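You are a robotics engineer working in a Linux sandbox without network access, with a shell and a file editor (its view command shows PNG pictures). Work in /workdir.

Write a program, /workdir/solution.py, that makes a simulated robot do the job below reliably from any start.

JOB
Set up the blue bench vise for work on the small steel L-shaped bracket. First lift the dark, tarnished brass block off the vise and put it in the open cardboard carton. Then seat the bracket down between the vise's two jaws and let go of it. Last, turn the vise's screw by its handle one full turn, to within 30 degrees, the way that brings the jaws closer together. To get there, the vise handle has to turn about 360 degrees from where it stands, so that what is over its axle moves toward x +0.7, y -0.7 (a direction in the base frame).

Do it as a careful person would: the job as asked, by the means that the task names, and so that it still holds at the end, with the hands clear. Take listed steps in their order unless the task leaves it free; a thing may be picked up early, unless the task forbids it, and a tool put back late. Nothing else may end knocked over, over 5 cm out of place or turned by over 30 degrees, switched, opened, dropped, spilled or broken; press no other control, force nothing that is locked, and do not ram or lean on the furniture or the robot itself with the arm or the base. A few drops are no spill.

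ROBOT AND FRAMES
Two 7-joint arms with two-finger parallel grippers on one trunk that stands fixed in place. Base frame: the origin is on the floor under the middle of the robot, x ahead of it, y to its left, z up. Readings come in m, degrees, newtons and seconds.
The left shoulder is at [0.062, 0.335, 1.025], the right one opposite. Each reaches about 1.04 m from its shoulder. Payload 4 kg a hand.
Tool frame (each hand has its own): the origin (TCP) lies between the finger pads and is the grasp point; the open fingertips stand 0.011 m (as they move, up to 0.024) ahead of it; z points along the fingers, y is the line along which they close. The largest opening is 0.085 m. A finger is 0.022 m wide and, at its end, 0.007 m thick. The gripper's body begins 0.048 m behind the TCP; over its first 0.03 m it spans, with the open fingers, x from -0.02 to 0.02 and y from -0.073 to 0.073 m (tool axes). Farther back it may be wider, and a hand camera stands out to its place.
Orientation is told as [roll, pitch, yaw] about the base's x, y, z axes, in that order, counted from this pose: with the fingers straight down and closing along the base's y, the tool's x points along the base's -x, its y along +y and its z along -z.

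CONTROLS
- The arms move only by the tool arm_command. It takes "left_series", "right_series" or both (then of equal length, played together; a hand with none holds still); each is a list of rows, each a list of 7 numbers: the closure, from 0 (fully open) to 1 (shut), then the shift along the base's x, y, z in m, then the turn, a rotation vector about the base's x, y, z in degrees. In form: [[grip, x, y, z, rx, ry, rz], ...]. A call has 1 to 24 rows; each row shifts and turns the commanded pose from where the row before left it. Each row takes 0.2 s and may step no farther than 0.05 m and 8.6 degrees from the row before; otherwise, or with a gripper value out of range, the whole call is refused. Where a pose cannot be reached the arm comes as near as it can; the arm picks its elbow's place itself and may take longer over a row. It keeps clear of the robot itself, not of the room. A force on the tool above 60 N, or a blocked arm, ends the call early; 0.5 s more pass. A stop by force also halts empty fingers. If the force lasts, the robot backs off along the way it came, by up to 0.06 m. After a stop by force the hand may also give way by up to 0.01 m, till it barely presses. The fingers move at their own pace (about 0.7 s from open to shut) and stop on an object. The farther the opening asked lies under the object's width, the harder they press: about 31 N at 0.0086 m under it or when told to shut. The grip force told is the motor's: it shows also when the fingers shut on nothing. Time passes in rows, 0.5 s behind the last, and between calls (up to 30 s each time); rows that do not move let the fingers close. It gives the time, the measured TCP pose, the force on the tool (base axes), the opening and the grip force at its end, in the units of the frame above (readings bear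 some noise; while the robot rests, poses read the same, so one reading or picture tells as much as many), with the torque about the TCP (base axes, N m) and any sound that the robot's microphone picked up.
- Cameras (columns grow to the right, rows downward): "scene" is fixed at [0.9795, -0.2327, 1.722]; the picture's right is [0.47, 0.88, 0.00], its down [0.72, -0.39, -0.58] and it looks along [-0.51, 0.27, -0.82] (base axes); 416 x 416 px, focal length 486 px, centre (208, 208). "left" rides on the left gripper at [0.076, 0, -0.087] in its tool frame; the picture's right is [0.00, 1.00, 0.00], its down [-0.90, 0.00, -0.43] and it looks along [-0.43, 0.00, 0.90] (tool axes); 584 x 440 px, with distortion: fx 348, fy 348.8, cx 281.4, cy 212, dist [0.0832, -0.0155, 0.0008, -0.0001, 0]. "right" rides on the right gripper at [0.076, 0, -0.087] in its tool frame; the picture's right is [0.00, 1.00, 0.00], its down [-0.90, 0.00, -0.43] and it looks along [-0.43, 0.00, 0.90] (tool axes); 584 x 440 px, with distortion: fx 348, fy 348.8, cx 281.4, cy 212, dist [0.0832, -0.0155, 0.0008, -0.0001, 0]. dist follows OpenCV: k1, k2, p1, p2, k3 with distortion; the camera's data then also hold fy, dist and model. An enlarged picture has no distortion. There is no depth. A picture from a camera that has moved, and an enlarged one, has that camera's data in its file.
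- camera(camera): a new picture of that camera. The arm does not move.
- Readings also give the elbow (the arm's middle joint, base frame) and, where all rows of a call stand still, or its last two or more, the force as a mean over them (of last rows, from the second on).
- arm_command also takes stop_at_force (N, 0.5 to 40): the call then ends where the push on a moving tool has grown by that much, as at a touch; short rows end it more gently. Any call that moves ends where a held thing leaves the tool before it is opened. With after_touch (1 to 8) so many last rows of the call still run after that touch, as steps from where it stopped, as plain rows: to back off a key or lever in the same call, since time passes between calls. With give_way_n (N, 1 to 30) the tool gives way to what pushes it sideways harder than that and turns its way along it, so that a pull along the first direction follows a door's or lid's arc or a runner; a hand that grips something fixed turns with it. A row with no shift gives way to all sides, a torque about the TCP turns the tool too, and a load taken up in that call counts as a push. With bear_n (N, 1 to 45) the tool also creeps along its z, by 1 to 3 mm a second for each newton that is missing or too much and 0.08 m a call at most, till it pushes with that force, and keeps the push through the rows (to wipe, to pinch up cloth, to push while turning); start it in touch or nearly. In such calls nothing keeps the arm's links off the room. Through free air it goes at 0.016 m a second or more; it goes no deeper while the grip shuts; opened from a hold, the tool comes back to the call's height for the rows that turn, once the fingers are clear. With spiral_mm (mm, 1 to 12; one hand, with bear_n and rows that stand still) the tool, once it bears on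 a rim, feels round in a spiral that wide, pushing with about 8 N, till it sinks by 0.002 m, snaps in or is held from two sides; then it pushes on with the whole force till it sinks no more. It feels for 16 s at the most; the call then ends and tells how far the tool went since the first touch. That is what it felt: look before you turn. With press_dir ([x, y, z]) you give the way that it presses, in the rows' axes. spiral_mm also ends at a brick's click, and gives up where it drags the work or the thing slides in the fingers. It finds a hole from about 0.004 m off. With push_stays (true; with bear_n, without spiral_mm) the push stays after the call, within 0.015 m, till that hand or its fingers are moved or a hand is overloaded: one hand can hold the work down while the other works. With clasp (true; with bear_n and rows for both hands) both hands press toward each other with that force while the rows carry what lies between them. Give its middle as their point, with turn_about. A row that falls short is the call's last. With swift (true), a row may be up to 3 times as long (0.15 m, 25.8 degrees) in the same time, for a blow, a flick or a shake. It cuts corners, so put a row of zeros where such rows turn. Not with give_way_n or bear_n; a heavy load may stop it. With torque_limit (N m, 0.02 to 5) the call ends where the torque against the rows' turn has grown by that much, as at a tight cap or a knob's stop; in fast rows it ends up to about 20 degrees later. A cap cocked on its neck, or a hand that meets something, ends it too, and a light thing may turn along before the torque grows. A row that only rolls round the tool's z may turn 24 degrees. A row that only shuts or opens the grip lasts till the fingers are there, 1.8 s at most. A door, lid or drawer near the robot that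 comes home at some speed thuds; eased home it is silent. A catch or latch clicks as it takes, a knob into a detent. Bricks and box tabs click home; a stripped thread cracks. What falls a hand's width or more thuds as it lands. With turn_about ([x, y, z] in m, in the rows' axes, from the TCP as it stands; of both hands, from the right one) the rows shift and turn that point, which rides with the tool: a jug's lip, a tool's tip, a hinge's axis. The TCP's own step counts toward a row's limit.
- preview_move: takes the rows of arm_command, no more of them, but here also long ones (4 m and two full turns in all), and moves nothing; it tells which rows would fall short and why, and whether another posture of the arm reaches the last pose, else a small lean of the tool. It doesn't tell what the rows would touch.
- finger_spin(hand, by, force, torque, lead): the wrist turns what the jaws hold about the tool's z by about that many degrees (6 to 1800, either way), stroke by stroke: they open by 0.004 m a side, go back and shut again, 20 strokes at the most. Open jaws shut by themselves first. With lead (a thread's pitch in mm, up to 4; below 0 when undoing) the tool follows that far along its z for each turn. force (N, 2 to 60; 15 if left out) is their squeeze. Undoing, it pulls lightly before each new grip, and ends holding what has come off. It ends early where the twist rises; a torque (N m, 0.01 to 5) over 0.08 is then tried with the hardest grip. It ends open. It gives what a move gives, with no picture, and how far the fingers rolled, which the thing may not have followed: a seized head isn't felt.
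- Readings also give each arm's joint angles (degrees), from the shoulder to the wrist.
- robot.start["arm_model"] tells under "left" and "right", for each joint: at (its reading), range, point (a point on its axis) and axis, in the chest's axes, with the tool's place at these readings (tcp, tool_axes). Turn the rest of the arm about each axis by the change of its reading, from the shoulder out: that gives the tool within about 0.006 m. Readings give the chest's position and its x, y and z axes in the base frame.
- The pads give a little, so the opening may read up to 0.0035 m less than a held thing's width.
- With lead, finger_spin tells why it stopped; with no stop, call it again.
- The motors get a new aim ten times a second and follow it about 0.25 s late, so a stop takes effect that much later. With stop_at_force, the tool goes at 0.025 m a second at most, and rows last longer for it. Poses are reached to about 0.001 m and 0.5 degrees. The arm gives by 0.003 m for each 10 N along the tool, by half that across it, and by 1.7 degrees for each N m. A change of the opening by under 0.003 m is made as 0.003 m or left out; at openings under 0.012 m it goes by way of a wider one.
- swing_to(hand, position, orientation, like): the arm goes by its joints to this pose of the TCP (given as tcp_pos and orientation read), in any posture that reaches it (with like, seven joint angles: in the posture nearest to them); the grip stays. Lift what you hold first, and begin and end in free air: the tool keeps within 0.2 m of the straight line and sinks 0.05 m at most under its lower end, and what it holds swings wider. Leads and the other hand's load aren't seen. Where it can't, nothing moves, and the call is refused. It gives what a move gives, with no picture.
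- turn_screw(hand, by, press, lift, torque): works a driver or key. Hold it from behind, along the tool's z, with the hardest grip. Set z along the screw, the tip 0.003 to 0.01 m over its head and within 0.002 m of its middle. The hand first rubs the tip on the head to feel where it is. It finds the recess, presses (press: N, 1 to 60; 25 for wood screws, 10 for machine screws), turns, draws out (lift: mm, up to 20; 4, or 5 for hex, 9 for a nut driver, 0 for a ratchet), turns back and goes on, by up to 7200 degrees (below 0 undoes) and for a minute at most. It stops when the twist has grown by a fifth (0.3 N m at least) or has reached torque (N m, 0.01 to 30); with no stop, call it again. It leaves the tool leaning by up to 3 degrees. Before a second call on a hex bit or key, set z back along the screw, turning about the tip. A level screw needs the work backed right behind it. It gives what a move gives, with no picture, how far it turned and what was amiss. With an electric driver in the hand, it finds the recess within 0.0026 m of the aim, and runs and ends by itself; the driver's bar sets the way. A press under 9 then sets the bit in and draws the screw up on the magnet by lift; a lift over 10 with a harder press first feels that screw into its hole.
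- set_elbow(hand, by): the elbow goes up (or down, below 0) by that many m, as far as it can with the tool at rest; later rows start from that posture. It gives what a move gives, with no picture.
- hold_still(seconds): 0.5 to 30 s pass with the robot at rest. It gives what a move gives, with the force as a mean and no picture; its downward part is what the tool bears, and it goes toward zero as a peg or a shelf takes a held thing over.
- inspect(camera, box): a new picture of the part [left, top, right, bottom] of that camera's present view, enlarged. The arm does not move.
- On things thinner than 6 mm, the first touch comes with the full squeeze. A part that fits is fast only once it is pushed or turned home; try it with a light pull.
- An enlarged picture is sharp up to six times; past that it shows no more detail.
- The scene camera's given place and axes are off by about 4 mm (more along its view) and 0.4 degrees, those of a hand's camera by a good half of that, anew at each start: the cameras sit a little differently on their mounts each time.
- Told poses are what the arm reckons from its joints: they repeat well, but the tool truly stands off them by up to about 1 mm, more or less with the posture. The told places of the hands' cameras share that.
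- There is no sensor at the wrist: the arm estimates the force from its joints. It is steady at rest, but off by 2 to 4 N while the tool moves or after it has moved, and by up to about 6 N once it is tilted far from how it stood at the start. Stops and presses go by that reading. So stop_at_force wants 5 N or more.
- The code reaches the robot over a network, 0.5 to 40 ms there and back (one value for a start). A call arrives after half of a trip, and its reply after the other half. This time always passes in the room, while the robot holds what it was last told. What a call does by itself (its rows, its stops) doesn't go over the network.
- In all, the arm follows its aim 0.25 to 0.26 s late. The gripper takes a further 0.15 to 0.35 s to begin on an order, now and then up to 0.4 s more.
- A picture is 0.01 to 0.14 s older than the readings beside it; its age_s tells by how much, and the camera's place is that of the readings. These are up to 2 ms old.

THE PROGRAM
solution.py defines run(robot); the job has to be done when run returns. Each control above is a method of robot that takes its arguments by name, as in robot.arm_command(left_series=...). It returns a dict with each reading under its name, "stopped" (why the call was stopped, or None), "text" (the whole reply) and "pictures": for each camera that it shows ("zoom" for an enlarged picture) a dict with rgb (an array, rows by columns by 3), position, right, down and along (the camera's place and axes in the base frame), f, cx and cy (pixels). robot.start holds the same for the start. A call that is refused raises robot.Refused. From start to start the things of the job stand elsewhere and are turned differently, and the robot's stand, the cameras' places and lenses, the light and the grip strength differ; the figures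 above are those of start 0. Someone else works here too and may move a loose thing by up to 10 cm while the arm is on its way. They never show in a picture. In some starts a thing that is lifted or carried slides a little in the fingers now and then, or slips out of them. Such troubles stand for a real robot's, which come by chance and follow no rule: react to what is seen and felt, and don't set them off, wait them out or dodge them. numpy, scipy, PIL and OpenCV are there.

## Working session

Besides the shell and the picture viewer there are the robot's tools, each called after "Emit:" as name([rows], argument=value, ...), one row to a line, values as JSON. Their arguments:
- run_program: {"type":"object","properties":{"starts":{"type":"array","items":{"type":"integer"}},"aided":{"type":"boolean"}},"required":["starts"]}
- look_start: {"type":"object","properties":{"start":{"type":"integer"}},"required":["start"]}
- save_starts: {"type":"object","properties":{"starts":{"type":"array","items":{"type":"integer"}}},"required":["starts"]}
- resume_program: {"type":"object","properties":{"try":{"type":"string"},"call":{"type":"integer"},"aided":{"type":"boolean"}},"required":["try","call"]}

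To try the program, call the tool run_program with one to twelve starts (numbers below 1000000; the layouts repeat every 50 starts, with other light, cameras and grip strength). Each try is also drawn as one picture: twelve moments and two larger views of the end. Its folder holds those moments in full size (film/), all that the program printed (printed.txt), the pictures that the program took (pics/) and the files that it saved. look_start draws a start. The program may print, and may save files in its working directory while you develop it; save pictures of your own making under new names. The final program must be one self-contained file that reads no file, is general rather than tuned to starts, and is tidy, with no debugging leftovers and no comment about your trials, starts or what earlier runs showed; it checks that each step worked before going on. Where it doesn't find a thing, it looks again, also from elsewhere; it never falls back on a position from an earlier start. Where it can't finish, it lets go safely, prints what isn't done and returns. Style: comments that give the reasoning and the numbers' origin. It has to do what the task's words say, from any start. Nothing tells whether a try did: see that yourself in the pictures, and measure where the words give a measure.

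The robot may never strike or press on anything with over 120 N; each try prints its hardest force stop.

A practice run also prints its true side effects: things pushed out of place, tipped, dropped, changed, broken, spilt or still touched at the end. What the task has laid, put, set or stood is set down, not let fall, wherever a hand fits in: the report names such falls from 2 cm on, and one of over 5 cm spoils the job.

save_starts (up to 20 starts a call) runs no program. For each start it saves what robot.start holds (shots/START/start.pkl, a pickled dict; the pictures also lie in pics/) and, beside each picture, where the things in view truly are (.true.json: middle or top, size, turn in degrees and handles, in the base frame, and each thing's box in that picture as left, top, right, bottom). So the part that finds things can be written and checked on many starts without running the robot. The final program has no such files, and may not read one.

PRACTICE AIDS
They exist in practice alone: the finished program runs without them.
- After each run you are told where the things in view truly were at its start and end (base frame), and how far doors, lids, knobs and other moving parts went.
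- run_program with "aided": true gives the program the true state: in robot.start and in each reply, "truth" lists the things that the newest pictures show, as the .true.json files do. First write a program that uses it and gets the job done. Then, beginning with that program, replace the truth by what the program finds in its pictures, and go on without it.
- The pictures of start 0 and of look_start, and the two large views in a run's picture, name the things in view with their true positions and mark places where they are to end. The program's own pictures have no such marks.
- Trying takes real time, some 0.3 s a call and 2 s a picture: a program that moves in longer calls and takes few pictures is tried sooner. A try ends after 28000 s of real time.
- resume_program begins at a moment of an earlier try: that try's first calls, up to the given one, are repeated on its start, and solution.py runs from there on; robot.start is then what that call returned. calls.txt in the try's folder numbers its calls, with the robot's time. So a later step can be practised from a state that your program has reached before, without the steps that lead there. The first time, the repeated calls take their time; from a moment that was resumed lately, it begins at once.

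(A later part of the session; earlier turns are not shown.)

```bash
cd /workdir && ls runs | tail -20; cat dev/ed.py; head -c 14000 runs/011_start24/debug.txt
```

```text
008_start16
008_start22
008_start30
008_start4
009_start1
009_start14
009_start16
009_start22
010_start14
010_start16
010_start3
010_start33
011_start15
011_start2
011_start21
011_start23
011_start24
011_start32
011_start53
011_start8
def sub(f,a,b):
    f='/workdir/'+f; s=open(f).read(); assert s.count(a)==1,(f,a,s.count(a)); open(f,'w').write(s.replace(a,b))
def between(f,a,b,new):
    f='/workdir/'+f; s=open(f).read(); i=s.index(a); j=s.index(b,i) if b else len(s); open(f,'w').write(s[:i]+new+s[j:])
  search vise in #1 scene 1.5s 0.54 err [2.6 0.  6.2] [0.  0.  1.1] tiltNone up [0. 0. 1.]
  search vise in #2 scene zoom 1.5s 0.69 err [ 7.3 -3.8  1.4] [ 0.  0. -0.] tiltNone up [0. 0. 1.]
  search carton in #3 scene 2.2s 0.65 err [6.5 0.1 1.4] [0.  0.  0.3] tilt0 up [0. 0. 1.]
  search carton in #4 scene zoom 1.6s 0.66 err [ 5.9 -0.9  1.4] [ 0.   0.  -0.3] tilt0 up [0. 0. 1.]
   #6 l n24 g0.00  t13.1 p[ 289.3  480.5 1220.4] w85.1 F[-0.1 -1.1 -1.1] q[ -4  -5  26  79   2 106  36] e1.44  
   #7 l n9 g0.00  t15.4 p[ 270.8  586.9 1224.2] w85.1 F[ 0.4  0.3 -0.7] q[-17   4  38  70  -3 106   4] e1.44  
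   #8 swing 17.9 [-50.   4.   1.  69.  -0. 106.   1.] [0.2723, 0.5877, 1.2252] None
   #10 r n24 g0.00  t23.4 p[ 284.8 -492.  1216.5] w85.1 F[0.3 1.5 0.5] q[-10  -4  23  79   2 105  39] e1.45  
   #11 r n9 g0.00  t25.7 p[ 271.7 -589.3 1224.6] w85.1 F[ 0.2  0.2 -0.9] q[-21   4  34  70  -3 107   5] e1.44  
   #12 swing 28.0 [-46.   4.   5.  69.  -0. 107.   1.] [0.2722, -0.5873, 1.2251] None
   #15 r n24 g0.00  t34.4 p[ 667.4 -227.3 1126.5] w85.1 F[ 0.5  0.8 -0.3] q[ -6  27 -24  64  10  67 -19] e1.40  
   #16 r n10 g0.00  t36.9 p[ 811.8  -96.5 1090.2] w85.1 F[-0.2  0.1  0. ] q[ 11  48 -21  37  20  64 -11] e1.31  
  search vise in #17 right 2.0s 0.59 err [ 1.7 -2.5 -1. ] [ 0.   0.  -0.1] tiltNone up [0. 0. 1.]
  search block in #18 right 1.2s 0.79 err [ 1.6 -1.5 -1. ] [ 0.   0.  -0.5] tilt0 up [0. 0. 1.]
  search bracket in #19 right 2.8s 0.68 err [-143.7 -262.2   64.5] [91.4 22.8 51.3] tilt0 up [1. 0. 0.]
  search bracket in #20 right zoom 1.8s 0.63 err [-146.5 -260.8   64.5] [91.5 20.9 49.5] tilt0 up [1. 0. 0.]
  search bracket in #21 right zoom 1.2s 0.97 err [ 2.1 -1.7 -1. ] [ 0.   0.  -0.1] tilt0 up [0. 0. 1.]
   #23 r n13 g0.00  t51.4 p[ 697.4   75.2 1066.7] w85.1 F[-0.2  0.6  1. ] q[ 27  49 -22  36  23  72 -20] e1.31  
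  search carton in #24 right 2.4s 0.66 err [ 0.7 -1.6 -1. ] [ 0.   0.  -0.5] tilt0 up [0. 0. 1.]
   #26 r n13 g0.00  t57.5 p[ 798.  -102.  1146.4] w85.1 F[ 0.5  0.2 -0.5] q[ 10  44 -24  34  19  68  -6] e1.33  
  search block in #27 right 1.3s 0.67 err [ 1.4 -1.7 -1. ] [ 0.   0.  -0.6] tilt0 up [0. 0. 1.]
  search block in #28 right zoom 1.4s 0.87 err [ 1.3 -1.8 -1. ] [ 0.   0.  -0.3] tilt0 up [0. 0. 1.]
  plan 5s [] r w28 c1.1 lean43@87 tilt1 deep30 | r w28 c2.8 lean30@63 tilt13 deep30 |
  plan 5s ['source'] l w28 c0.5 lean26@41 tilt0 deep21 | l w28 c1.0 lean20@62 tilt6 deep21 |
  plan 6s ['afterwards'] r w28 c0.7 lean49@89 tilt1 deep36 | r w28 c2.4 lean45@72 tilt7 deep36 |
   #30 r n8 g0.00  t78.8 p[ 853.4  -94.4 1094.2] w85.1 F[0.  0.8 0. ] q[  0  55 -38  31  12  60  29] e1.27  
  search block in #31 right 0.9s 0.95 err [ 1.3 -1.4 -1. ] [ 0.   0.  -0.1] tilt0 up [0. 0. 1.]
   #32 r n1 g0.46  t81.1 p[ 853.3  -94.2 1094.3] w45.8 F[0.  0.9 0.1] q[  0  55 -38  31  12  60  29] e1.27  
   #33 r n1 g0.46  t81.8 p[ 853.3  -94.4 1094. ] w46.5 F[-0.2  0.3 -1.1] q[  0  55 -38  30  12  60  30] e1.27  
   #34 r n13 g0.46 S7 t85.1 p[ 870.3  -78.5 1033.4] w45.8 F[0.  0.1 0.2] q[  1  60 -36  32  12  55  30] e1.24  
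  advance short 0.9
   #35 r n1 g1.00  t86.9 p[ 870.2  -78.3 1033.9] w28.0 F[-0.7  1.   0.1] q[  1  60 -36  32  12  54  30] e1.24  
   #36 r n7 g1.00 S20 t89.5 p[ 855.4  -91.8 1086.4] w0.0 F[ 0.2  0.7 -1.1] q[  0  56 -37  30  12  60  30] e1.26 stopped in row 7 (right hand): the held thing left the tool; the commanded pose is now the 
Trying again: the block slipped out of the fingers.
   #37 r n4 g1.00 S20 t91.2 p[ 855.4  -92.2 1115.9] w0.0 F[-0.2  1.2 -1.6] q[  3  57 -36  21  12  67  30] e1.26  
   #38 r n1 g0.00  t92.9 p[ 855.5  -92.  1116.6] w85.1 F[ 0.   0.6 -0.7] q[  3  57 -36  21  12  67  30] e1.26  
  search block in #39 right 0.9s 0.77 err [ 1.8 -1.5 -0. ] [ 0.   0.  -1.2] tilt20 up [0. 0. 1.]
  search block in #40 right zoom 1.0s 0.81 err [ 1.7 -1.6 -0. ] [ 0.   0.  -2.1] tilt20 up [0. 0. 1.]
  plan 3s [] r w28 c1.9 lean47@104 tilt3 deep32 | r w28 c3.3 lean32@63 tilt15 deep32 |
  plan 4s ['source'] l w28 c0.7 lean26@48 tilt0 deep21 | l w28 c0.7 lean22@63 tilt4 deep21 |
  plan 4s ['afterwards'] r w28 c1.2 lean54@106 tilt2 deep35 | r w28 c2.8 lean46@69 tilt9 deep35 |
   #42 r n11 g0.00  t109.1 p[ 823.  -140.8 1093.4] w85.1 F[-1.3  0.3  0. ] q[-12  58 -49  32   5  67  56] e1.25  
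  search block in #43 right 0.9s 0.61 err [ -8.  -18.3  21. ] [-82.3  36.4  -1.3] tilt20 up [0. 1. 0.]
  search block in #43 right LEAN 3.8s 0.64 err [-1.1 -8.3 23.5] [-57.8  25.4  -1.5] tilt20 up [-0.   0.9  0.5]
Trying again: the block does not lie as it seemed to.
  search block in #44 right 1.0s 0.63 err [ -8.  -18.4  21. ] [-81.9  37.2  -2.2] tilt20 up [0. 1. 0.]
  search block in #44 right LEAN 3.7s 0.59 err [ 0.7  0.4 21.9] [-41.8  22.8  -2.5] tilt20 up [0.1 0.7 0.7]
  plan 5s [] r w28 c55.4 lean34@34 tilt8 deep8 | r w28 c16.5 lean73@118 tilt21 deep8 |
  plan 4s ['source'] l w28 c0.7 lean23@38 tilt2 deep19 | l w28 c0.7 lean19@61 tilt4 deep19 |
  plan 6s ['afterwards'] r w28 c0.7 lean55@19 tilt0 deep21 | r w28 c12.9 lean75@117 tilt15 deep21 |
   #46 r n21 g0.00  t137.9 p[ 826.1  -87.1 1107.4] w85.1 F[ 0.8 -0.4  0.1] q[ 29  53 -16  38  66  70 105] e1.28  
  search block in #47 right 1.0s 0.37 err [-21.6   7.1  -0. ] [ 0.  0. 35.] tilt20 up [0. 0. 1.]
  search block in #47 right LEAN 3.8s 0.70 err [-45.6   7.   17. ] [ 35.8 -55.   54.9] tilt20 up [-0.5  0.4  0.8]
  !!MISSED block right #47
Trying again: the block does not lie as it seemed to.
  search block in #48 right 1.0s 0.37 err [-19.8   4.4  -0. ] [ 0.  0. 39.] tilt20 up [0. 0. 1.]
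  search block in #48 right LEAN 4.0s 0.71 err [-45.4   7.   17.1] [ 35.3 -52.5  56.1] tilt20 up [-0.5  0.4  0.8]
  !!MISSED block right #48
   #50 r n23 g0.00  t153.4 p[ 772.6 -114.9 1172. ] w85.1 F[ 0.5  0.1 -0.1] q[ 10  42 -24  35  22  72  -2] e1.34  
  search block in #51 right 1.0s 0.62 err [-0.4 -2.6 -0. ] [0.  0.  0.3] tilt20 up [0. 0. 1.]
  search block in #52 right zoom 1.0s 0.53 err [-0.3 -2.9 -0. ] [0.  0.  0.1] tilt20 up [0. 0. 1.]
  search block in #52 right zoom LEAN 3.7s 0.63 err [-2.7 -3.9 10.9] [-17.4   8.2  -1.1] tilt20 up [0.  0.3 0.9]
  !!MISSED block right #52
   #54 r n24 g0.00  t164.8 p[ 378.7 -486.3 1213.8] w85.1 F[ 1.5  1.7 -0.7] q[-37   3  -7  73  -5  98  -5] e1.45  
   #55 r n8 g0.00  t167.0 p[ 271.3 -587.5 1224.7] w85.1 F[-0.2  0.1 -0.6] q[-48   4   4  70   0 106   1] e1.45  
  search block in #56 scene 0.8s 0.41 err [ 7.9 -1.9 -0. ] [ 0.   0.  20.7] tilt20 up [0. 0. 1.]
  search block in #57 scene zoom 0.8s 0.41 err [-27.9  44.2  -0. ] [ 0.   0.  66.9] tilt20 up [0. 0. 1.]
  search block in #58 scene zoom 0.9s 0.39 err [-28.1  44.   -0. ] [ 0.   0.  66.9] tilt20 up [0. 0. 1.]
  !!MISSED block scene #58
   #60 r n24 g0.00  t175.6 p[ 658.8 -213.5 1233.5] w85.1 F[-0.5  0.  -1.1] q[ -4  23 -25  52  11  76 -20] e1.41  
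   #61 r n7 g0.00  t177.5 p[ 746.6 -128.9 1236.1] w85.1 F[ 1.2  0.  -0.1] q[  9  35 -23  35  19  74 -15] e1.37  
  search block in #62 right 1.0s 0.65 err [-0.4 -4.5 -0. ] [0.  0.  1.6] tilt20 up [0. 0. 1.]
  search block in #63 right zoom 0.9s 0.50 err [ 1.3 -3.6 -0. ] [0.  0.  5.6] tilt20 up [0. 0. 1.]
  search block in #63 right zoom LEAN 3.1s 0.70 err [-3.4 -3.9 15.4] [-26.7  11.4  -3.2] tilt20 up [-0.   0.5  0.9]
  !!MISSED block right #63
   #65 r n12 g0.00  t186.1 p[ 836.6  -45.8 1111.2] w85.1 F[ 0.5  0.3 -1.8] q[ 11  50 -28  35  23  57   0] e1.30  
  search block in #66 right 1.1s 0.57 err [-0.   0.8 -0. ] [ 0.   0.  -0.2] tilt20 up [0. 0. 1.]
  search block in #67 right zoom 1.1s 0.59 err [ 5.3 -0.9 -0. ] [0. 0. 2.] tilt20 up [0. 0. 1.]
  search block in #67 right zoom LEAN 3.6s 0.69 err [-7.2 -8.7 23.5] [ 74.8 -34.8   4.1] tilt20 up [0.1 1.  0.1]
  plan 5s [] r w28 c3.3 lean49@103 tilt6 deep34 | r w28 c3.5 lean33@63 tilt16 deep34 |
  plan 6s ['source'] l w28 c0.7 lean21@46 tilt0 deep18 | l w28 c0.6 lean18@56 tilt4 deep18 |
  plan 7s ['afterwards'] l w70 c0.6 lean47@23 tilt0 deep17 | l w70 c8.1 lean37@88 tilt10 deep17 |
   #69 r n9 g0.00  t212.7 p[ 841.2 -114.4 1093.7] w85.1 F[ 0.3  1.5 -1.4] q[ -8  62 -55  26  13  67  56] e1.23  
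  search block in #70 right 1.2s 0.59 err [-0.4 -1.1 -0. ] [ 0.   0.  -1.7] tilt20 up [0. 0. 1.]
  search block in #70 right LEAN 4.2s 0.62 err [-0.3 -0.2 10.7] [-17.1   8.2  -1.1] tilt20 up [0.  0.3 0.9]
   #71 r n1 g0.46  t219.5 p[ 841.4 -114.4 1093.7] w46.5 F[ 0.5  1.5 -1.4] q[ -8  62 -55  26  13  67  56] e1.23  
   #72 r n1 g0.46  t220.4 p[ 835.3 -115.2 1094.6] w46.5 F[-0.6  1.3 -0.5] q[-11  58 -55  36  13  59  52] e1.25  
   #73 r n15 g0.46 S7 t223.9 p[ 853.5  -82.5 1034.3] w46.5 F[ 0.6  1.3 -1.2] q[ -8  63 -53  37  14  53  52] e1.22  
  advance short 1.3
   #74 r n1 g1.00  t225.7 p[ 853.2  -82.1 1035.4] w29.7 F[0.5 2.1 2. ] q[ -8  63 -53  37  14  53  52] e1.22  
   #75 r n8 g1.00 S20 t229.0 p[ 834.1 -113.3 1094.4] w28.0 F[ 0.4  1.3 -5.4] q[-11  58 -54  36  12  59  51] e1.25  
  picked w28.0
   #77 r n14 g1.00  t232.5 p[ 744.1  103.8 1027.9] w28.0 F[ 1.1  0.4 -2.8] q[ 31  54 -18  35  29  63 -27] e1.27  
  in hand block err [ 0.4  0.5 -6.4] [-4.6 14.7  0.3] tilt29 up [-0.   0.3  1. ] moved [-4.5 -0.   9. ] [-0.  0. -0.]
  search carton in #78 right 2.5s 0.50 err [ 0.7 -0.  -1. ] [ 0.   0.  -0.6] tilt0 up [0. 0. 1.]
  confirm carton True 0.73 err [ 0.9 -0.2 -1. ] [ 0.   0.  -0.5] tilt0 up [0. 0. 1.]
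  placing 1s r w28 c2.4 lean36@63 tilt12 deep25 detour 0.07
   #79 r n1 g1.00  t236.7 p[ 742.8  101.6 1031.9] w28.0 F[-0.1  1.  -3.8] q[ 31  50 -17  43  30  56 -30] e1.29  
   #80 r n16 g1.00 S7 t240.4 p[742.7 101.7 954.3] w28.0 F[ 1.1  0.  -4.2] q[ 31  52 -13  55  33  42 -37] e1.28  
  advance short 1.3
   #81 r n17 g1.00 S7 t242.9 p[742.7 101.6 946.7] w28.0 F[ 1.2  0.3 -1.9] q[ 32  52 -13  55  33  42 -37] e1.28 stopped in row 10 (right hand): the force on the tool changed by as much as was asked; the 
  advance short 17.7
   #82 r n1 g0.58  t244.0 p[742.8 101.6 947. ] w36.7 F[ 1.3  0.5 -0.4] q[ 31  52 -13  55  32  42 -37] e1.28  
   #83 r n9 g0.58 S20 t248.1 p[ 742.3  102.  1036.7] w36.7 F[ 0.   0.1 -1.7] q[ 31  50 -16  44  29  55 -30] e1.30  
   #84 r n1 g0.00  t249.4 p[ 742.2  102.1 1036.9] w85.1 F[ 0.3  0.1 -1.6] q[ 31  50 -16  44  29  55 -30] e1.30  
  search block in #85 right 1.0s 0.85 err [-0.1 -1.8 -5. ] [0.  0.  0.7] tilt0 up [0. 0. 1.]
  search block in #86 right zoom 1.1s 0.93 err [-0.1 -2.  -5. ] [0.  0.  0.3] tilt0 up [0. 0. 1.]
  search carton in #85 right 2.5s 0.70 err [ 1.  -1.8 -1. ] [0.  0.  0.3] tilt0 up [0. 0. 1.]
  confirm carton True 0.68 err [ 1.8 -1.8 -1. ] [ 0.   0.  -0.5] tilt0 up [0. 0. 1.]
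   #88 r n10 g0.00  t257.4 p[ 870.6   84.1 1025.7] w85.1 F[ 0.3 -0.4 -2.1] q[ 22  60 -20  34  27  38 -16] e1.24  
  search bracket in #89 right 3.4s 0.83 err [ 1.9 -0.7 -1. ] [ 0.   0.  -1.3] tilt0 up [0. 0. 1.]
  search bracket in #90 right zoom 1.1s 0.94 err [ 1.4 -0.8 -1. ] [ 0.   0.  -0.4] tilt0 up [0. 0. 1.]
  plan 6s [] l w14 c3.0 lean54@23 tilt2 deep9 | l w14 c47.6 lean49@0 tilt5 deep9 |
  plan 6s ['source'] r w2 c3.0 lean43@66 tilt2 deep8 | r w2 c2.3 lean36@67 tilt13 deep8 |
  plan 8s ['afterwards'] l w14 c0.8 lean51@25 tilt0 deep12 | l w14 c3.8 lean43@-18 tilt11 deep12 |
   #92 r n24 g0.00  t287.9 p[ 512.5 -316.6 1144.3] w85.1 F[ 1.   0.6 -1.2] q[-26   7 -24  85  -7  71 -16] e1.44  
   #93 r n17 g0.00  t291.8 p[ 270.4 -588.8 1225.6] w85.1 F[1.5 1.6 0.7] q[-50   4   1  69   0 107   1] e1.44  
   #95 l n24 g0.00  t298.0 p[ 551.   302.4 1225.3] w85.1 F[-0.5  0.6 -0.9] q[-25   6 -24  75  -8  72  -7] e1.44  
   #96 l n24 g0.00  t303.3 p[ 950.1  152.8 1001.4] w85.1 F[-2.4  1.9 -0.3] q[  1  61 -24  38  16  33   7] e1.23  
   #97 l n1 g0.00  t304.1 p[962.8 150.7 980.6] w85.1 F[-1.3  2.7 -3. ] q[  2  64 -24  34  15  33   8] e1.21  
  search bracket in #98 left 2.6s 0.84 err [-1.   2.5 -1. ] [ 0.  0. -1.] tilt0 up [0. 0. 1.]
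  search bracket in #99 left zoom 1.4s 0.96 err [-0.7  2.3 -1. ] [ 0.   0.  -0.7] tilt0 up [0. 0. 1.]
   #100 l n1 g0.62  t310.6 p[963.2 149.8 980.2] w32.5 F[-1.2  2.1 -2.1] q[  2  65 -24  34  15  34   8] e1.21  
   #101 l n1 g0.62  t311.4 p[962.  151.9 981.2] w32.5 F[-2.   1.7 -2.4] q[  2  64 -24  36  16  32   7] e1.21  
   #102 l n13 g0.62 S7 t314.4 p[971.8 147.8 919.6] w32.5 F[-2.2  1.5 -1.9] q[  2  69 -24  35  15  29   9] e1.18  
  advance short 1.4
   #103 l n1 g1.00  t315.6 p[971.8 148.  919.8] w14.0 F[-2.1  1.5 -1.6] q[  2  69 -24  35  15  29   9] e1.18  
   #104 l n7 g1.00 S20 t318.5 p[962.  151.4 980.6] w14.0 F[-0.4  3.2 -1.6] q[  1  65 -26  34  17  34   8] e1.21  
  picked w14.0
   #106 l n11 g1.00  t321.4 p[841.1 162.9 981.9] w14.0 F[-1.6  1.3 -0.5] q[-12  68 -52  30  12  67  69] e1.19  
  in hand bracket err [ 1.2  1.1 -9.5] [ 4.6 -6.1 -0.5] tilt7 up [0.1 0.  1. ] moved [-10.5   0.   13.5] [ 0.  6. -0.]
  placing 1s l w14 c0.4 lean45@-7 tilt1 deep-2 detour 0.39
   #109 l n7 g1.00  t324.3 p[869.9 132.1 998.2] w14.0 F[-0.6  1.1  0.6] q[ -8  65 -46  33  11  56  47] e1.21  
  in hand bracket err [ -0.2   0.8 -10.5] [ 0.5 -0.7  0.2] tilt6 up [ 0. -0.  1.] moved [ 0.  0. -0.] [ 0. -0. -0.]
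  placing 1s l w14 c0.4 lean45@-6 tilt1 deep-2 detour 0.01
   #111 l n1 g1.00  t326.1 p[869.5 130.3 997.8] w14.0 F[-1.6  0.8  0.5] q[ -8  65 -46  34  11  56  47] e1.21  
   #112 l n11 g1.00 S7 t328.9 p[869.1 131.  943.4] w14.0 F[-2.   0.8 -1.1] q[-10  67 -48  40  13  48  47] e1.19  
  advance short 0.7
   #113 l n14 g1.00 S7 t332.2 p[870.3 130.6 927.6] w14.0 F[0.6 0.5 3.9] q[-11  68 -48  42  13  46  48] e1.19  
  advance short 4.9
   #114 l n1 g0.74  t333.8 p[870.2 130.7 927.3] w22.0 F[-1.1  1.2 -1. ] q[-11  68 -48  42  13  46  48] e1.19  
   #115 l n7 g0.74 S20 t336.6 p[869.1 131.2 983.5] w22.0 F[-1.4  1.7 -1.9] q[ -9  65 -48  37  12  53  46] e1.21  
   #116 l n1 g0.00  t338.2 p[869.4 130.6 983.2] w85.1 F[-2.   1.  -1.3] q[ -9  65 -47  37  12  53  46] e1.21  
  search bracket in #117 left 1.9s 0.77 err [-0.6  0.8 -1. ] [ 0.   0.  -0.2] tilt0 up [0. 0. 1.]
  search bracket in #118 left zoom 1.2s 0.93 err [-0.4  0.9 -1. ] [ 0.   0.  -0.3] tilt0 up [0. 0. 1.]
  plan 6s [] l w2 c4.8 lean37@70 tilt7 deep8 | l w2 
```

```bash
cd /workdir && grep -v '^   #' runs/011_start2/debug.txt | cut -c1-220 | head -120; cat dev/t_hand.py; cat dev/t_lean.py
```

```text
  search vise in #1 scene 1.8s 0.53 err [ 1.4 -4.7 -5.2] [0.  0.  0.3] tiltNone up [0. 0. 1.]
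  search vise in #2 scene zoom 1.7s 0.68 err [ 2.  -5.1 -6.3] [ 0.   0.  -0.3] tiltNone up [0. 0. 1.]
  search carton in #3 scene 2.2s 0.62 err [ 1.8 -3.8 -6.3] [0.  0.  0.1] tilt0 up [0. 0. 1.]
  search carton in #4 scene zoom 1.9s 0.67 err [ 1.6 -3.8 -6.3] [0.  0.  0.1] tilt0 up [0. 0. 1.]
  search vise in #17 right 2.0s 0.66 err [ 2.8 -0.9 -0.6] [ 0.   0.  -0.4] tiltNone up [0. 0. 1.]
  search block in #18 right 1.1s 0.90 err [ 2.9 -0.5 -0.6] [ 0.   0.  -0.5] tilt0 up [0. 0. 1.]
  search bracket in #19 right 2.6s 0.45 err [  66.6 -190.4   64.9] [  3.8 -98.6 -71.9] tilt0 up [1. 0. 0.]
  search bracket in #20 right zoom 1.6s 0.51 err [  66.1 -190.2   64.9] [  3.8 -98.6 -71.9] tilt0 up [1. 0. 0.]
  search bracket in #21 right zoom 1.7s 0.49 err [  63.5 -187.4   64.9] [ 65.7 -61.6  -3.4] tilt0 up [1. 0. 0.]
  search bracket in #22 right zoom 1.3s 0.20 err [ 125.6 -214.5  109.4] [-60.7 -66.5  -2.2] tilt0 up [0. 0. 1.]
  search bracket in #23 right zoom 1.2s 0.51 err [  35.8 -130.8  109.4] [ 0.   0.  -4.3] tilt0 up [0. 0. 1.]
  !!MISSED bracket right #23
  search carton in #26 right 3.2s 0.75 err [ 1.9  0.  -0.6] [0.  0.  0.3] tilt0 up [0. 0. 1.]
  search bracket in #27 right 2.1s 0.53 err [ 2.3 -0.9 -0.6] [ 0.  0. -0.] tilt0 up [0. 0. 1.]
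  search bracket in #28 right zoom 1.2s 0.95 err [ 2.5 -0.9 -0.6] [ 0.   0.  -0.6] tilt0 up [0. 0. 1.]
  search block in #31 right 1.0s 0.81 err [ 3.  -0.3 -0.6] [ 0.   0.  -0.7] tilt0 up [0. 0. 1.]
  search block in #32 right zoom 1.0s 0.92 err [ 3.1 -0.1 -0.6] [ 0.   0.  -0.3] tilt0 up [0. 0. 1.]
  plan 3s [] r w28 c0.4 lean32@89 tilt0 deep25 | r w28 c1.5 lean25@89 tilt7 deep25 |
  search block in #35 right 1.0s 0.89 err [ 2.4 -0.5 -0.6] [ 0.   0.  -0.2] tilt0 up [0. 0. 1.]
  advance short 0.7
  picked w28.0
  in hand block err [ 0.5 -0.  -0.4] [-4.7  5.   0.3] tilt7 up [0.  0.1 1. ] moved [ 0.  0. -0.] [-0.  0. -0.]
  search carton in #43 right 2.0s 0.52 err [ 1.7 -0.1 -0.6] [0.  0.  0.8] tilt0 up [0. 0. 1.]
  confirm carton True 0.65 err [ 1.9 -0.2 -0.6] [0.  0.  0.3] tilt0 up [0. 0. 1.]
  placing 0s r w28 c1.5 lean25@89 tilt7 deep25 detour 0.01
  advance short 1.3
  advance short 15.3
  search block in #50 right 0.9s 0.82 err [ 1.7 -0.1 -4.6] [0.  0.  0.6] tilt0 up [0. 0. 1.]
  search block in #51 right zoom 0.9s 0.95 err [ 2.  -1.1 -4.6] [0.  0.  0.5] tilt0 up [0. 0. 1.]
  search carton in #50 right 2.1s 0.62 err [ 1.9  0.3 -0.6] [0.  0.  0.6] tilt0 up [0. 0. 1.]
  confirm carton True 0.61 err [ 1.9  0.3 -0.6] [0.  0.  0.3] tilt0 up [0. 0. 1.]
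  search bracket in #54 right 2.3s 0.68 err [ 1.5  0.5 -0.6] [-58.9 -68.    0.2] tilt0 up [0. 0. 1.]
  search bracket in #55 right zoom 1.1s 0.94 err [ 2.6  0.3 -0.6] [ 0.  0. -0.] tilt0 up [0. 0. 1.]
  plan 4s [] r w2 c0.6 lean25@94 tilt0 deep10 | r w2 c0.9 lean23@90 tilt2 deep10 |
  search bracket in #58 right 1.7s 0.75 err [ 1.9 -0.3 -0.6] [ 0.   0.  -0.8] tilt0 up [0. 0. 1.]
  search bracket in #59 right zoom 1.1s 0.96 err [ 2.  -0.1 -0.6] [ 0.   0.  -0.5] tilt0 up [0. 0. 1.]
  advance short 1.2
Trying again: the fingers did not close on the bracket as planned.
  search bracket in #67 right 2.0s 0.76 err [ 2.5  1.5 -0.6] [ 0.   0.  -0.1] tilt0 up [0. 0. 1.]
  search bracket in #68 right zoom 1.2s 0.96 err [ 2.9  1.7 -0.6] [0.  0.  1.2] tilt0 up [0. 0. 1.]
  plan 6s [] r w2 c3.0 lean28@92 tilt6 deep8 | r w2 c0.5 lean26@85 tilt3 deep8 |
  plan 6s ['source'] r w2 c0.8 lean27@73 tilt0 deep10 | r w2 c0.9 lean24@76 tilt6 deep10 |
  plan 7s ['afterwards'] l w2 c0.1 lean1@-65 tilt1 deep15 | l w2 c0.3 lean2@115 tilt1 deep15 |
  search bracket in #75 left 2.7s 0.79 err [-0.8  1.1 -0.6] [0.  0.  1.3] tilt0 up [0. 0. 1.]
  search bracket in #76 left zoom 1.3s 0.95 err [-0.6  1.3 -0.6] [0.  0.  0.6] tilt0 up [0. 0. 1.]
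  advance short 0.5
  picked w2.0
  in hand bracket err [-0.3 -0.2 -0.7] [0.6 0.2 0. ] tilt1 up [0. 0. 1.] moved [0. 0. 0.] [0. 0. 0.]
  placing 1s l w2 c0.2 lean2@127 tilt1 deep15 detour 0.03
  advance short 0.6
  advance short 14.9
  search bracket in #91 left 2.4s 0.83 err [ 0.9  0.8 -0.6] [ 0.   0.  -0.2] tilt0 up [0. 0. 1.]
  search bracket in #92 left zoom 1.2s 0.97 err [ 0.9  0.6 -0.6] [0.  0.  0.7] tilt0 up [0. 0. 1.]
  plan 5s [] r w2 c0.8 lean29@114 tilt0 deep10 | r w2 c0.9 lean25@76 tilt7 deep10 |
  search bracket in #99 right 2.4s 0.63 err [ 1.6  0.4 -0.6] [34.5 83.1 -0.8] tilt0 up [0. 0. 1.]
  search bracket in #100 right zoom 1.1s 0.96 err [ 1.3  0.4 -0.6] [ 0.   0.  -0.3] tilt0 up [0. 0. 1.]
  advance short 0.9
Trying again: the bracket slipped out of the fingers.
  search bracket in #108 right 2.6s 0.66 err [ 2.3 -0.5 -0.6] [35.  82.9 -1.4] tilt0 up [0. 0. 1.]
  search bracket in #109 right zoom 1.3s 0.97 err [ 2.1 -0.2 -0.6] [ 0.   0.  -0.4] tilt0 up [0. 0. 1.]
  plan 5s [] r w2 c0.8 lean29@112 tilt0 deep10 | r w2 c0.8 lean25@75 tilt7 deep10 |
  search bracket in #112 right 2.4s 0.66 err [ 1.6 -0.  -0.6] [0.  0.  0.6] tilt0 up [0. 0. 1.]
  search bracket in #113 right zoom 1.2s 0.94 err [ 1.7  0.2 -0.6] [ 0.   0.  -0.5] tilt0 up [0. 0. 1.]
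  advance short 0.8
  picked w2.0
  in hand bracket err [0.6 0.6 1.3] [-7.2 -0.5  0.7] tilt7 up [-0.1 -0.1  1. ] moved [0. 0. 0.] [0. 0. 0.]
  search vise in #121 right 1.7s 0.62 err [ 3.  -0.2 -1.9] [0.  0.  0.5] tiltNone up [0. 0. 1.]
  confirm vise True 0.66 err [ 2.8 -0.2 -0.6] [ 0.   0.  -0.4] tiltNone up [0. 0. 1.]
  placing 1s r w2 c0.8 lean25@75 tilt7 deep10 detour 0.01
  advance short 0.9
  advance short 14.8
  search bracket in #128 right 2.6s 0.82 err [ 2.4 -0.7 -0.6] [ 0.   0.  -0.4] tilt0 up [0. 0. 1.]
  search bracket in #129 right zoom 1.6s 0.95 err [ 2.4 -0.3 -0.6] [ 0.   0.  -0.5] tilt0 up [0. 0. 1.]
  search vise in #128 right 1.7s 0.73 err [2.7 0.1 0. ] [ 0.   0.  -0.3] tiltNone up [0. 0. 1.]
  confirm vise True 0.72 err [ 2.6 -0.  -0.6] [ 0.   0.  -0.4] tiltNone up [0. 0. 1.]
  crank 0.76 0s lean 37 at -0.6 true 0.0
  cranking left c12.7 z [ 3.8  6.4 -6.6]
  cranking right c3.9 z [ 0.   5.7 -8.2]
  advance short 1.5
  crank 0.74 0s lean 38 at 356.5 true 357.3
Done: the block is in the carton, the bracket in the vise, and the screw turned.
END real 1283s cpu 118s calls 153 pictures 43 robot 374.2s elbow 1.24 force 17
import sys,glob
for f in sorted(glob.glob('src/*.py'))+['dev/tools.py','dev/data.py']: exec(open(f).read())
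np.set_printoptions(precision=1)
ims=[]; GAIN=[]; np.set_printoptions(legacy='1.25')
for run in sys.argv[1:]:
  for e in looks(run):
    if e['held'] and 'hand' in e['asked']:
        v=view_of(e); sc=scene_of(e); th=getattr(sc,e['held']); tool=e['fingers'][0][0]; th.pose=p0=tool@inverse(e['grasp']); t0=time.time()
        class A: load=Load(th,None,e['grasp']); pose=lambda s,c: tool
        sc.arms=A(); sc.look=lambda c: v; v.cover=v.cover[:1]
        if '008' in run and run.endswith('16') and e['n']>100: continue
        s0=sc.score(th,v,p0,.3); sc.find_in_hand('x'); t=e['truth'][th.name]
        print(e['file'][5:].replace('pics/',''),th.name,(inverse(tool)@th.pose-inverse(tool)@p0)[:3,3]/MM,(rotvec_between(p0,th.pose)@tool[:3,:3])[1].round(),'err',(place_of(p0)-t['centre'])/MM,(place_of(th.pose)-t['centre'])/MM,np.round(GAIN[0],2),GAIN[1])
        if th.name=='bracket' or os.environ.get('ALL'): ims.append(label(show(v,[(th.outline,th.pose,v.cover)],2,False)[380:760,400:720].copy(),e['file'][5:].replace('pics/','')))
sheet(ims[:15],5,'dev/m.png')
import sys,glob
for f in sorted(glob.glob('src/*.py'))+['dev/tools.py','dev/data.py']: exec(open(f).read())
name=sys.argv[1]
for spec in sys.argv[2:]:
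    run,n=spec.split('/')
    e=[e for e in looks('runs/'+run) if os.path.basename(e['file']).startswith(n)][0]
    v=view_of(e); sc=scene_of(e); th=getattr(sc,name); t=e['truth'][name]; th.upset=True
    print(spec,len(th.leans()),end=' ')
    for lean in (False,True):
        t0=time.time(); r=sc.search(th,v,lean); print('%.2f'%r[0][0],np.round(off(th,r[0][1],t)),'%.0fs'%(time.time()-t0),end=' | ')
    print(flush=True)
```

```bash
cd /workdir && grep -H "in hand" runs/0{07,08,09,10,11}_*/debug.txt | sed 's/runs\///; s/\/debug.txt//' | grep -v "start24.*bracket" | cut -c1-170; cat dev/data.py dev/tools.py
```

```text
009_start1:  in hand 0.59 best 0.78 block err [0.1 0.4 2.5] [-0.3 -0.1 -0.8] tilt2 up [ 0. -0.  1.] moved [ 0.  0. -0.] [ 0. -0. -0.]
009_start1:  in hand 0.30 best 0.64 bracket err [1.  4.3 2.2] [-18.7   1.7  -0.1] tilt1 up [0.3 0.  0.9] moved [ 3.  -0.  -1.5] [ -0. -18.   0.]
009_start14:  in hand 0.79 best 0.80 block err [1.3 0.7 0.2] [-0.1 -0.3 -0.3] tilt0 up [-0. -0.  1.] moved [-0. -0. -0.] [-0. -0.  0.]
009_start16:  in hand 0.82 best 0.90 block err [-0.6 -0.2 -0.8] [-10.8  10.3  -0.2] tilt15 up [0.  0.3 1. ] moved [-0.  0. -0.] [-0.  0.  0.]
009_start16:  in hand 0.45 best 0.57 bracket err [ 0.  -0.5 -0.8] [-0.1 -0.1 -0.3] tilt0 up [ 0. -0.  1.] moved [-0.  0. -0.] [ 0.  0. -0.]
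009_start22:  in hand 0.66 best 0.83 block err [5.  3.9 6.2] [-7.1  8.3 -0.8] tilt11 up [-0.   0.2  1. ] moved [ 0. -0. -0.] [0. 0. 0.]
009_start22:  in hand 0.55 best 0.86 block err [ 1.2  1.2 -3.1] [-6.7  8.6  0.2] tilt17 up [0.  0.2 1. ] moved [-7.5 -0.   4.5] [ 0. -0. -0.]
009_start22:  in hand 0.21 best 0.33 bracket err [-1.3 -0.7  1. ] [-0.8  2.9 -0.2] tilt3 up [-0.1  0.   1. ] moved [ 0. -0. -0.] [-0.  0. -0.]
009_start22:  in hand 0.54 best 0.54 bracket err [0.9 1.7 3.8] [-7.  -7.4  0.3] tilt11 up [ 0.  -0.2  1. ] moved [ 0. -0. -0.] [-0. -0. -0.]
010_start14:  in hand block err [1.2 0.2 2.2] [ 0.4 -0.4 -0.4] tilt0 up [ 0. -0.  1.] moved [-0. -0. -0.] [-0. -0.  0.]
010_start14:  in hand bracket err [ 1.7 -0.1  7.4] [-0.3  9.  -0.6] tilt15 up [ 0.  -0.2  1. ] moved [-0.  -0.   1.5] [ 0. -6. -0.]
010_start16:  in hand block err [-0.1  0.4 -2.4] [-11.   10.   -0.1] tilt15 up [-0.   0.3  1. ] moved [-0.  0. -0.] [ 0.  0. -0.]
010_start16:  in hand bracket err [-0.1 -0.1 -1.8] [-0.  -0.2  0.4] tilt0 up [ 0. -0.  1.] moved [0. 0. 0.] [0. 0. 0.]
010_start16:  in hand bracket err [-0.1 -0.2 -1.7] [-7.2 -1.7  0.2] tilt7 up [-0.1 -0.1  1. ] moved [0. 0. 0.] [0. 0. 0.]
010_start3:  in hand block err [ 0.1 -1.3 -1. ] [0.  0.  0.2] tilt1 up [0. 0. 1.] moved [-1.5  0.   3. ] [-0. -0.  0.]
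010_start3:  in hand bracket err [-0.8 -0.4  2.5] [-0.  -0.2  0.4] tilt0 up [0. 0. 1.] moved [0. 0. 0.] [0. 0. 0.]
010_start33:  in hand block err [ 1.4 -0.5  0.5] [-0.5  0.2  0.5] tilt1 up [-0. -0.  1.] moved [-0. -0. -0.] [-0. -0. -0.]
010_start33:  in hand bracket err [ 1.7 -0.2  2.9] [-0.3  6.5 -0.1] tilt6 up [-0.1 -0.   1. ] moved [0. 0. 0.] [0. 0. 0.]
011_start15:  in hand block err [-1.3  0.3 -3. ] [-0.1  0.1  0.6] tilt0 up [ 0. -0.  1.] moved [-0.  0. -0.] [-0.  0.  0.]
011_start15:  in hand bracket err [-1.8  0.1  1.4] [90.   4.7  1.7] tilt90 up [-0. -0.  1.] moved [0. 0. 0.] [0. 0. 0.]
011_start2:  in hand block err [ 0.5 -0.  -0.4] [-4.7  5.   0.3] tilt7 up [0.  0.1 1. ] moved [ 0.  0. -0.] [-0.  0. -0.]
011_start2:  in hand bracket err [-0.3 -0.2 -0.7] [0.6 0.2 0. ] tilt1 up [0. 0. 1.] moved [0. 0. 0.] [0. 0. 0.]
011_start2:  in hand bracket err [0.6 0.6 1.3] [-7.2 -0.5  0.7] tilt7 up [-0.1 -0.1  1. ] moved [0. 0. 0.] [0. 0. 0.]
011_start21:  in hand block err [-0.1 -1.2  0.5] [-7.7  3.3  0. ] tilt6 up [ 0.  -0.1  1. ] moved [ 0. -0. -0.] [0. 0. 0.]
011_start21:  in hand bracket err [-0.2 -1.1 -0.4] [ 2.8  0.1 -0.3] tilt3 up [-0. -0.  1.] moved [0. 0. 0.] [0. 0. 0.]
011_start21:  in hand bracket err [-0.8 -1.4  0.3] [-5.6  5.5 -0.5] tilt8 up [0.1 0.  1. ] moved [0. 0. 0.] [0. 0. 0.]
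011_start23:  in hand block err [-0.1 -0.7 -0.9] [-0.3  0.1 -0.2] tilt0 up [-0.  0.  1.] moved [-0.  0. -0.] [-0. -0.  0.]
011_start23:  in hand block err [-0.  -0.9 -0.6] [ 0.1  0.  -0.2] tilt0 up [ 0. -0.  1.] moved [-1.5  0.  -0. ] [ 0. -0.  0.]
011_start23:  in hand bracket err [-1.1  1.1 -9.1] [ 5.6  5.2 -2.1] tilt2 up [-0.   0.1  1. ] moved [-7.5 -0.   6. ] [-0. -6.  0.]
011_start23:  in hand bracket err [-0.8 -1.3  0.9] [-8.  -3.   0.7] tilt8 up [-0.  -0.1  1. ] moved [0. 0. 0.] [0. 0. 0.]
011_start24:  in hand block err [ 0.4  0.5 -6.4] [-4.6 14.7  0.3] tilt29 up [-0.   0.3  1. ] moved [-4.5 -0.   9. ] [-0.  0. -0.]
011_start32:  in hand block err [ 0.2 -1.2 -2. ] [1.2 0.8 0.7] tilt1 up [-0. -0.  1.] moved [-1.5 -0.   3. ] [-0. -0.  0.]
011_start32:  in hand block err [ 0.6 -0.8  0.8] [ 0.2 -0.1 -0.3] tilt0 up [-0. -0.  1.] moved [-0.  0. -0.] [-0. -0.  0.]
011_start32:  in hand bracket err [-0.6 -0.9  3.9] [ 1.7 -0.7  0.3] tilt1 up [ 0. -0.  1.] moved [0. 0. 0.] [0. 0. 0.]
011_start32:  in hand bracket err [-0.3 -0.1  2. ] [-11.    5.2   0.3] tilt12 up [-0.2 -0.1  1. ] moved [0. 0. 0.] [0. 0. 0.]
011_start53:  in hand block err [-0.1 -1.3 -1. ] [-0.   0.2 -0.2] tilt0 up [-0.  0.  1.] moved [ 0.  -0.   1.5] [ 0.  0. -0.]
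011_start53:  in hand bracket err [-0.6  2.8 -0.7] [ 0.1 -0.1 -0.4] tilt0 up [-0.  0.  1.] moved [0. 0. 0.] [0. 0. 0.]
011_start8:  in hand block err [-5.3 -2.7 -8.5] [0.1 0.1 0.4] tilt1 up [-0. -0.  1.] moved [-1.5  0.  13.5] [-0. -0. -0.]
011_start8:  in hand block err [-5.4 -3.1 -7.8] [-4.4 -2.2 -0.6] tilt5 up [0.1 0.  1. ] moved [ 0. -0. -0.] [-0.  0.  0.]
011_start8:  in hand block err [ 1.3 -4.2 -7. ] [-1.  -0.4 -0.4] tilt7 up [ 0. -0.  1.] moved [ 1.5 -0.  -1.5] [-0. -6. -0.]
011_start8:  in hand bracket err [ 0.2 -3.9 -2.6] [-1.6  0.1  0.3] tilt1 up [-0. -0.  1.] moved [-1.5  0.  -0. ] [ 0.  0. -0.]
# loads a run's looks: entries with .view
import pickle, glob, json, os, re
from PIL import Image
def true_pose(name, t):
    if name == 'vise': return shift([*t['top'][:2], 0.89]) @ turn(Z * t['yaw'])
    if name == 'carton': return shift([*t['centre'][:2], 0.89]) @ turn(Z * t['yaw'])
    if name == 'block': return shift(t['centre']) @ turn(Z * (t['yaw'] - 90))
    if name == 'bracket': return shift([*t['centre'][:2], t['foot_top_z'][0] + 0.0125]) @ turn(Z * (t['yaw'] + 180))
def looks(run):
    log = pickle.load(open(run + '/log.pkl', 'rb'))
    fs = [f for f in sorted(glob.glob(run + '/pics/*.png')) if not os.path.basename(f).startswith('000_')]
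    if len(fs) != len(log): print('MISMATCH', run, len(fs), len(log))
    for e, f in zip(log, fs): e['file'] = f
    sc = Scene(None)
    class A: pass
    sc.arms = A()
    cache = run + '/wood.pkl'
    if os.path.exists(cache): W = pickle.load(open(cache, 'rb'))
    else:
        W = []
        for e in log[:len(fs)]:
            if len(e['wood']) == 3: W.append(e['wood']); continue
            e['wood'] = 0
            if not e['box']: sc.arms.view = lambda c, b: view_of(e); sc.look(e['camera'])
            W.append(sc.wood.get(e['camera'], WOOD))
        pickle.dump(W, open(cache, 'wb'))
    for e, w in zip(log, W): e['wood'] = w
    return log[:len(fs)]
def view_of(e):
    p = json.load(open(e['file'][:-3] + 'json')); p['rgb'] = np.array(Image.open(e['file']).convert('RGB'))
    v = View(p, e['eye'] - np.array(p['position']), e['fingers']); v.tint -= e['wood']; return v
def scene_of(e):
    sc = Scene(None)
    for t in (sc.vise, sc.crank, sc.carton, sc.block, sc.bracket): t.pose = e['poses'][t.name]
    return sc
def off(th, pose, t):
    P = true_pose(th.name, t) @ th.same
    return distance(P[0], pose) / MM, np.linalg.norm(rotvec_between(P, pose), axis=1).min()
import pickle,json,glob,time,os,sys
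np.set_printoptions(suppress=True,linewidth=200,precision=4)
def show(view,items,s=1.0,edges=False):
    im=cv2.resize(view.rgb[:,:,::-1],None,fx=s,fy=s,interpolation=cv2.INTER_CUBIC)
    if edges:
        yy,xx=np.nonzero(view.edge_distance.reshape(view.BINS,-1,view.size[0]).min(0)==0); im[np.minimum((yy+.5)*s,im.shape[0]-1).astype(int),np.minimum((xx+.5)*s,im.shape[1]-1).astype(int)]=(255,255,0)
    for it in items:
        o,T=it[:2]
        pts,al=o.seen(view,T); pts=pts[~hidden(view.eye,apply(T,pts),it[2] if len(it)>2 else ())]
        for q in (view.project(apply(T,pts))+.5)*s-.5: cv2.circle(im,tuple(np.round(q*16).astype(int)),14,(0,0,255),-1,cv2.LINE_AA,4)
    return im
def sheet(ims,cols,path):
    H=max(i.shape[0] for i in ims); W=max(i.shape[1] for i in ims)
    ims=[np.pad(i,((0,H-i.shape[0]),(0,W-i.shape[1]),(0,0))) for i in ims]
    while len(ims)%cols: ims.append(ims[0]*0)
    cv2.imwrite(path,np.vstack([np.hstack(ims[i:i+cols]) for i in range(0,len(ims),cols)]))
def label(im,t): cv2.putText(im,str(t),(3,14),0,0.5,(0,0,0),3); cv2.putText(im,str(t),(3,14),0,0.5,(0,255,0),1); return im
def truth(s):
    T={}
    for c in ('scene','left','right'):
        for x in json.load(open(f'shots/{s}/pics/000_{c}.true.json'))['things']: T[x['name']]=x
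    return T
def vise_true(T):
    b=T['tarnished brass manifold']; return shift([*b['centre'][:2],0.89])@turn(Z*(b['yaw']-90))
def start(s): return pickle.load(open(f'shots/{s}/start.pkl','rb'))grep: runs/007_*/debug.txt: No such file or directory
grep: runs/008_*/debug.txt: No such file or directory
```

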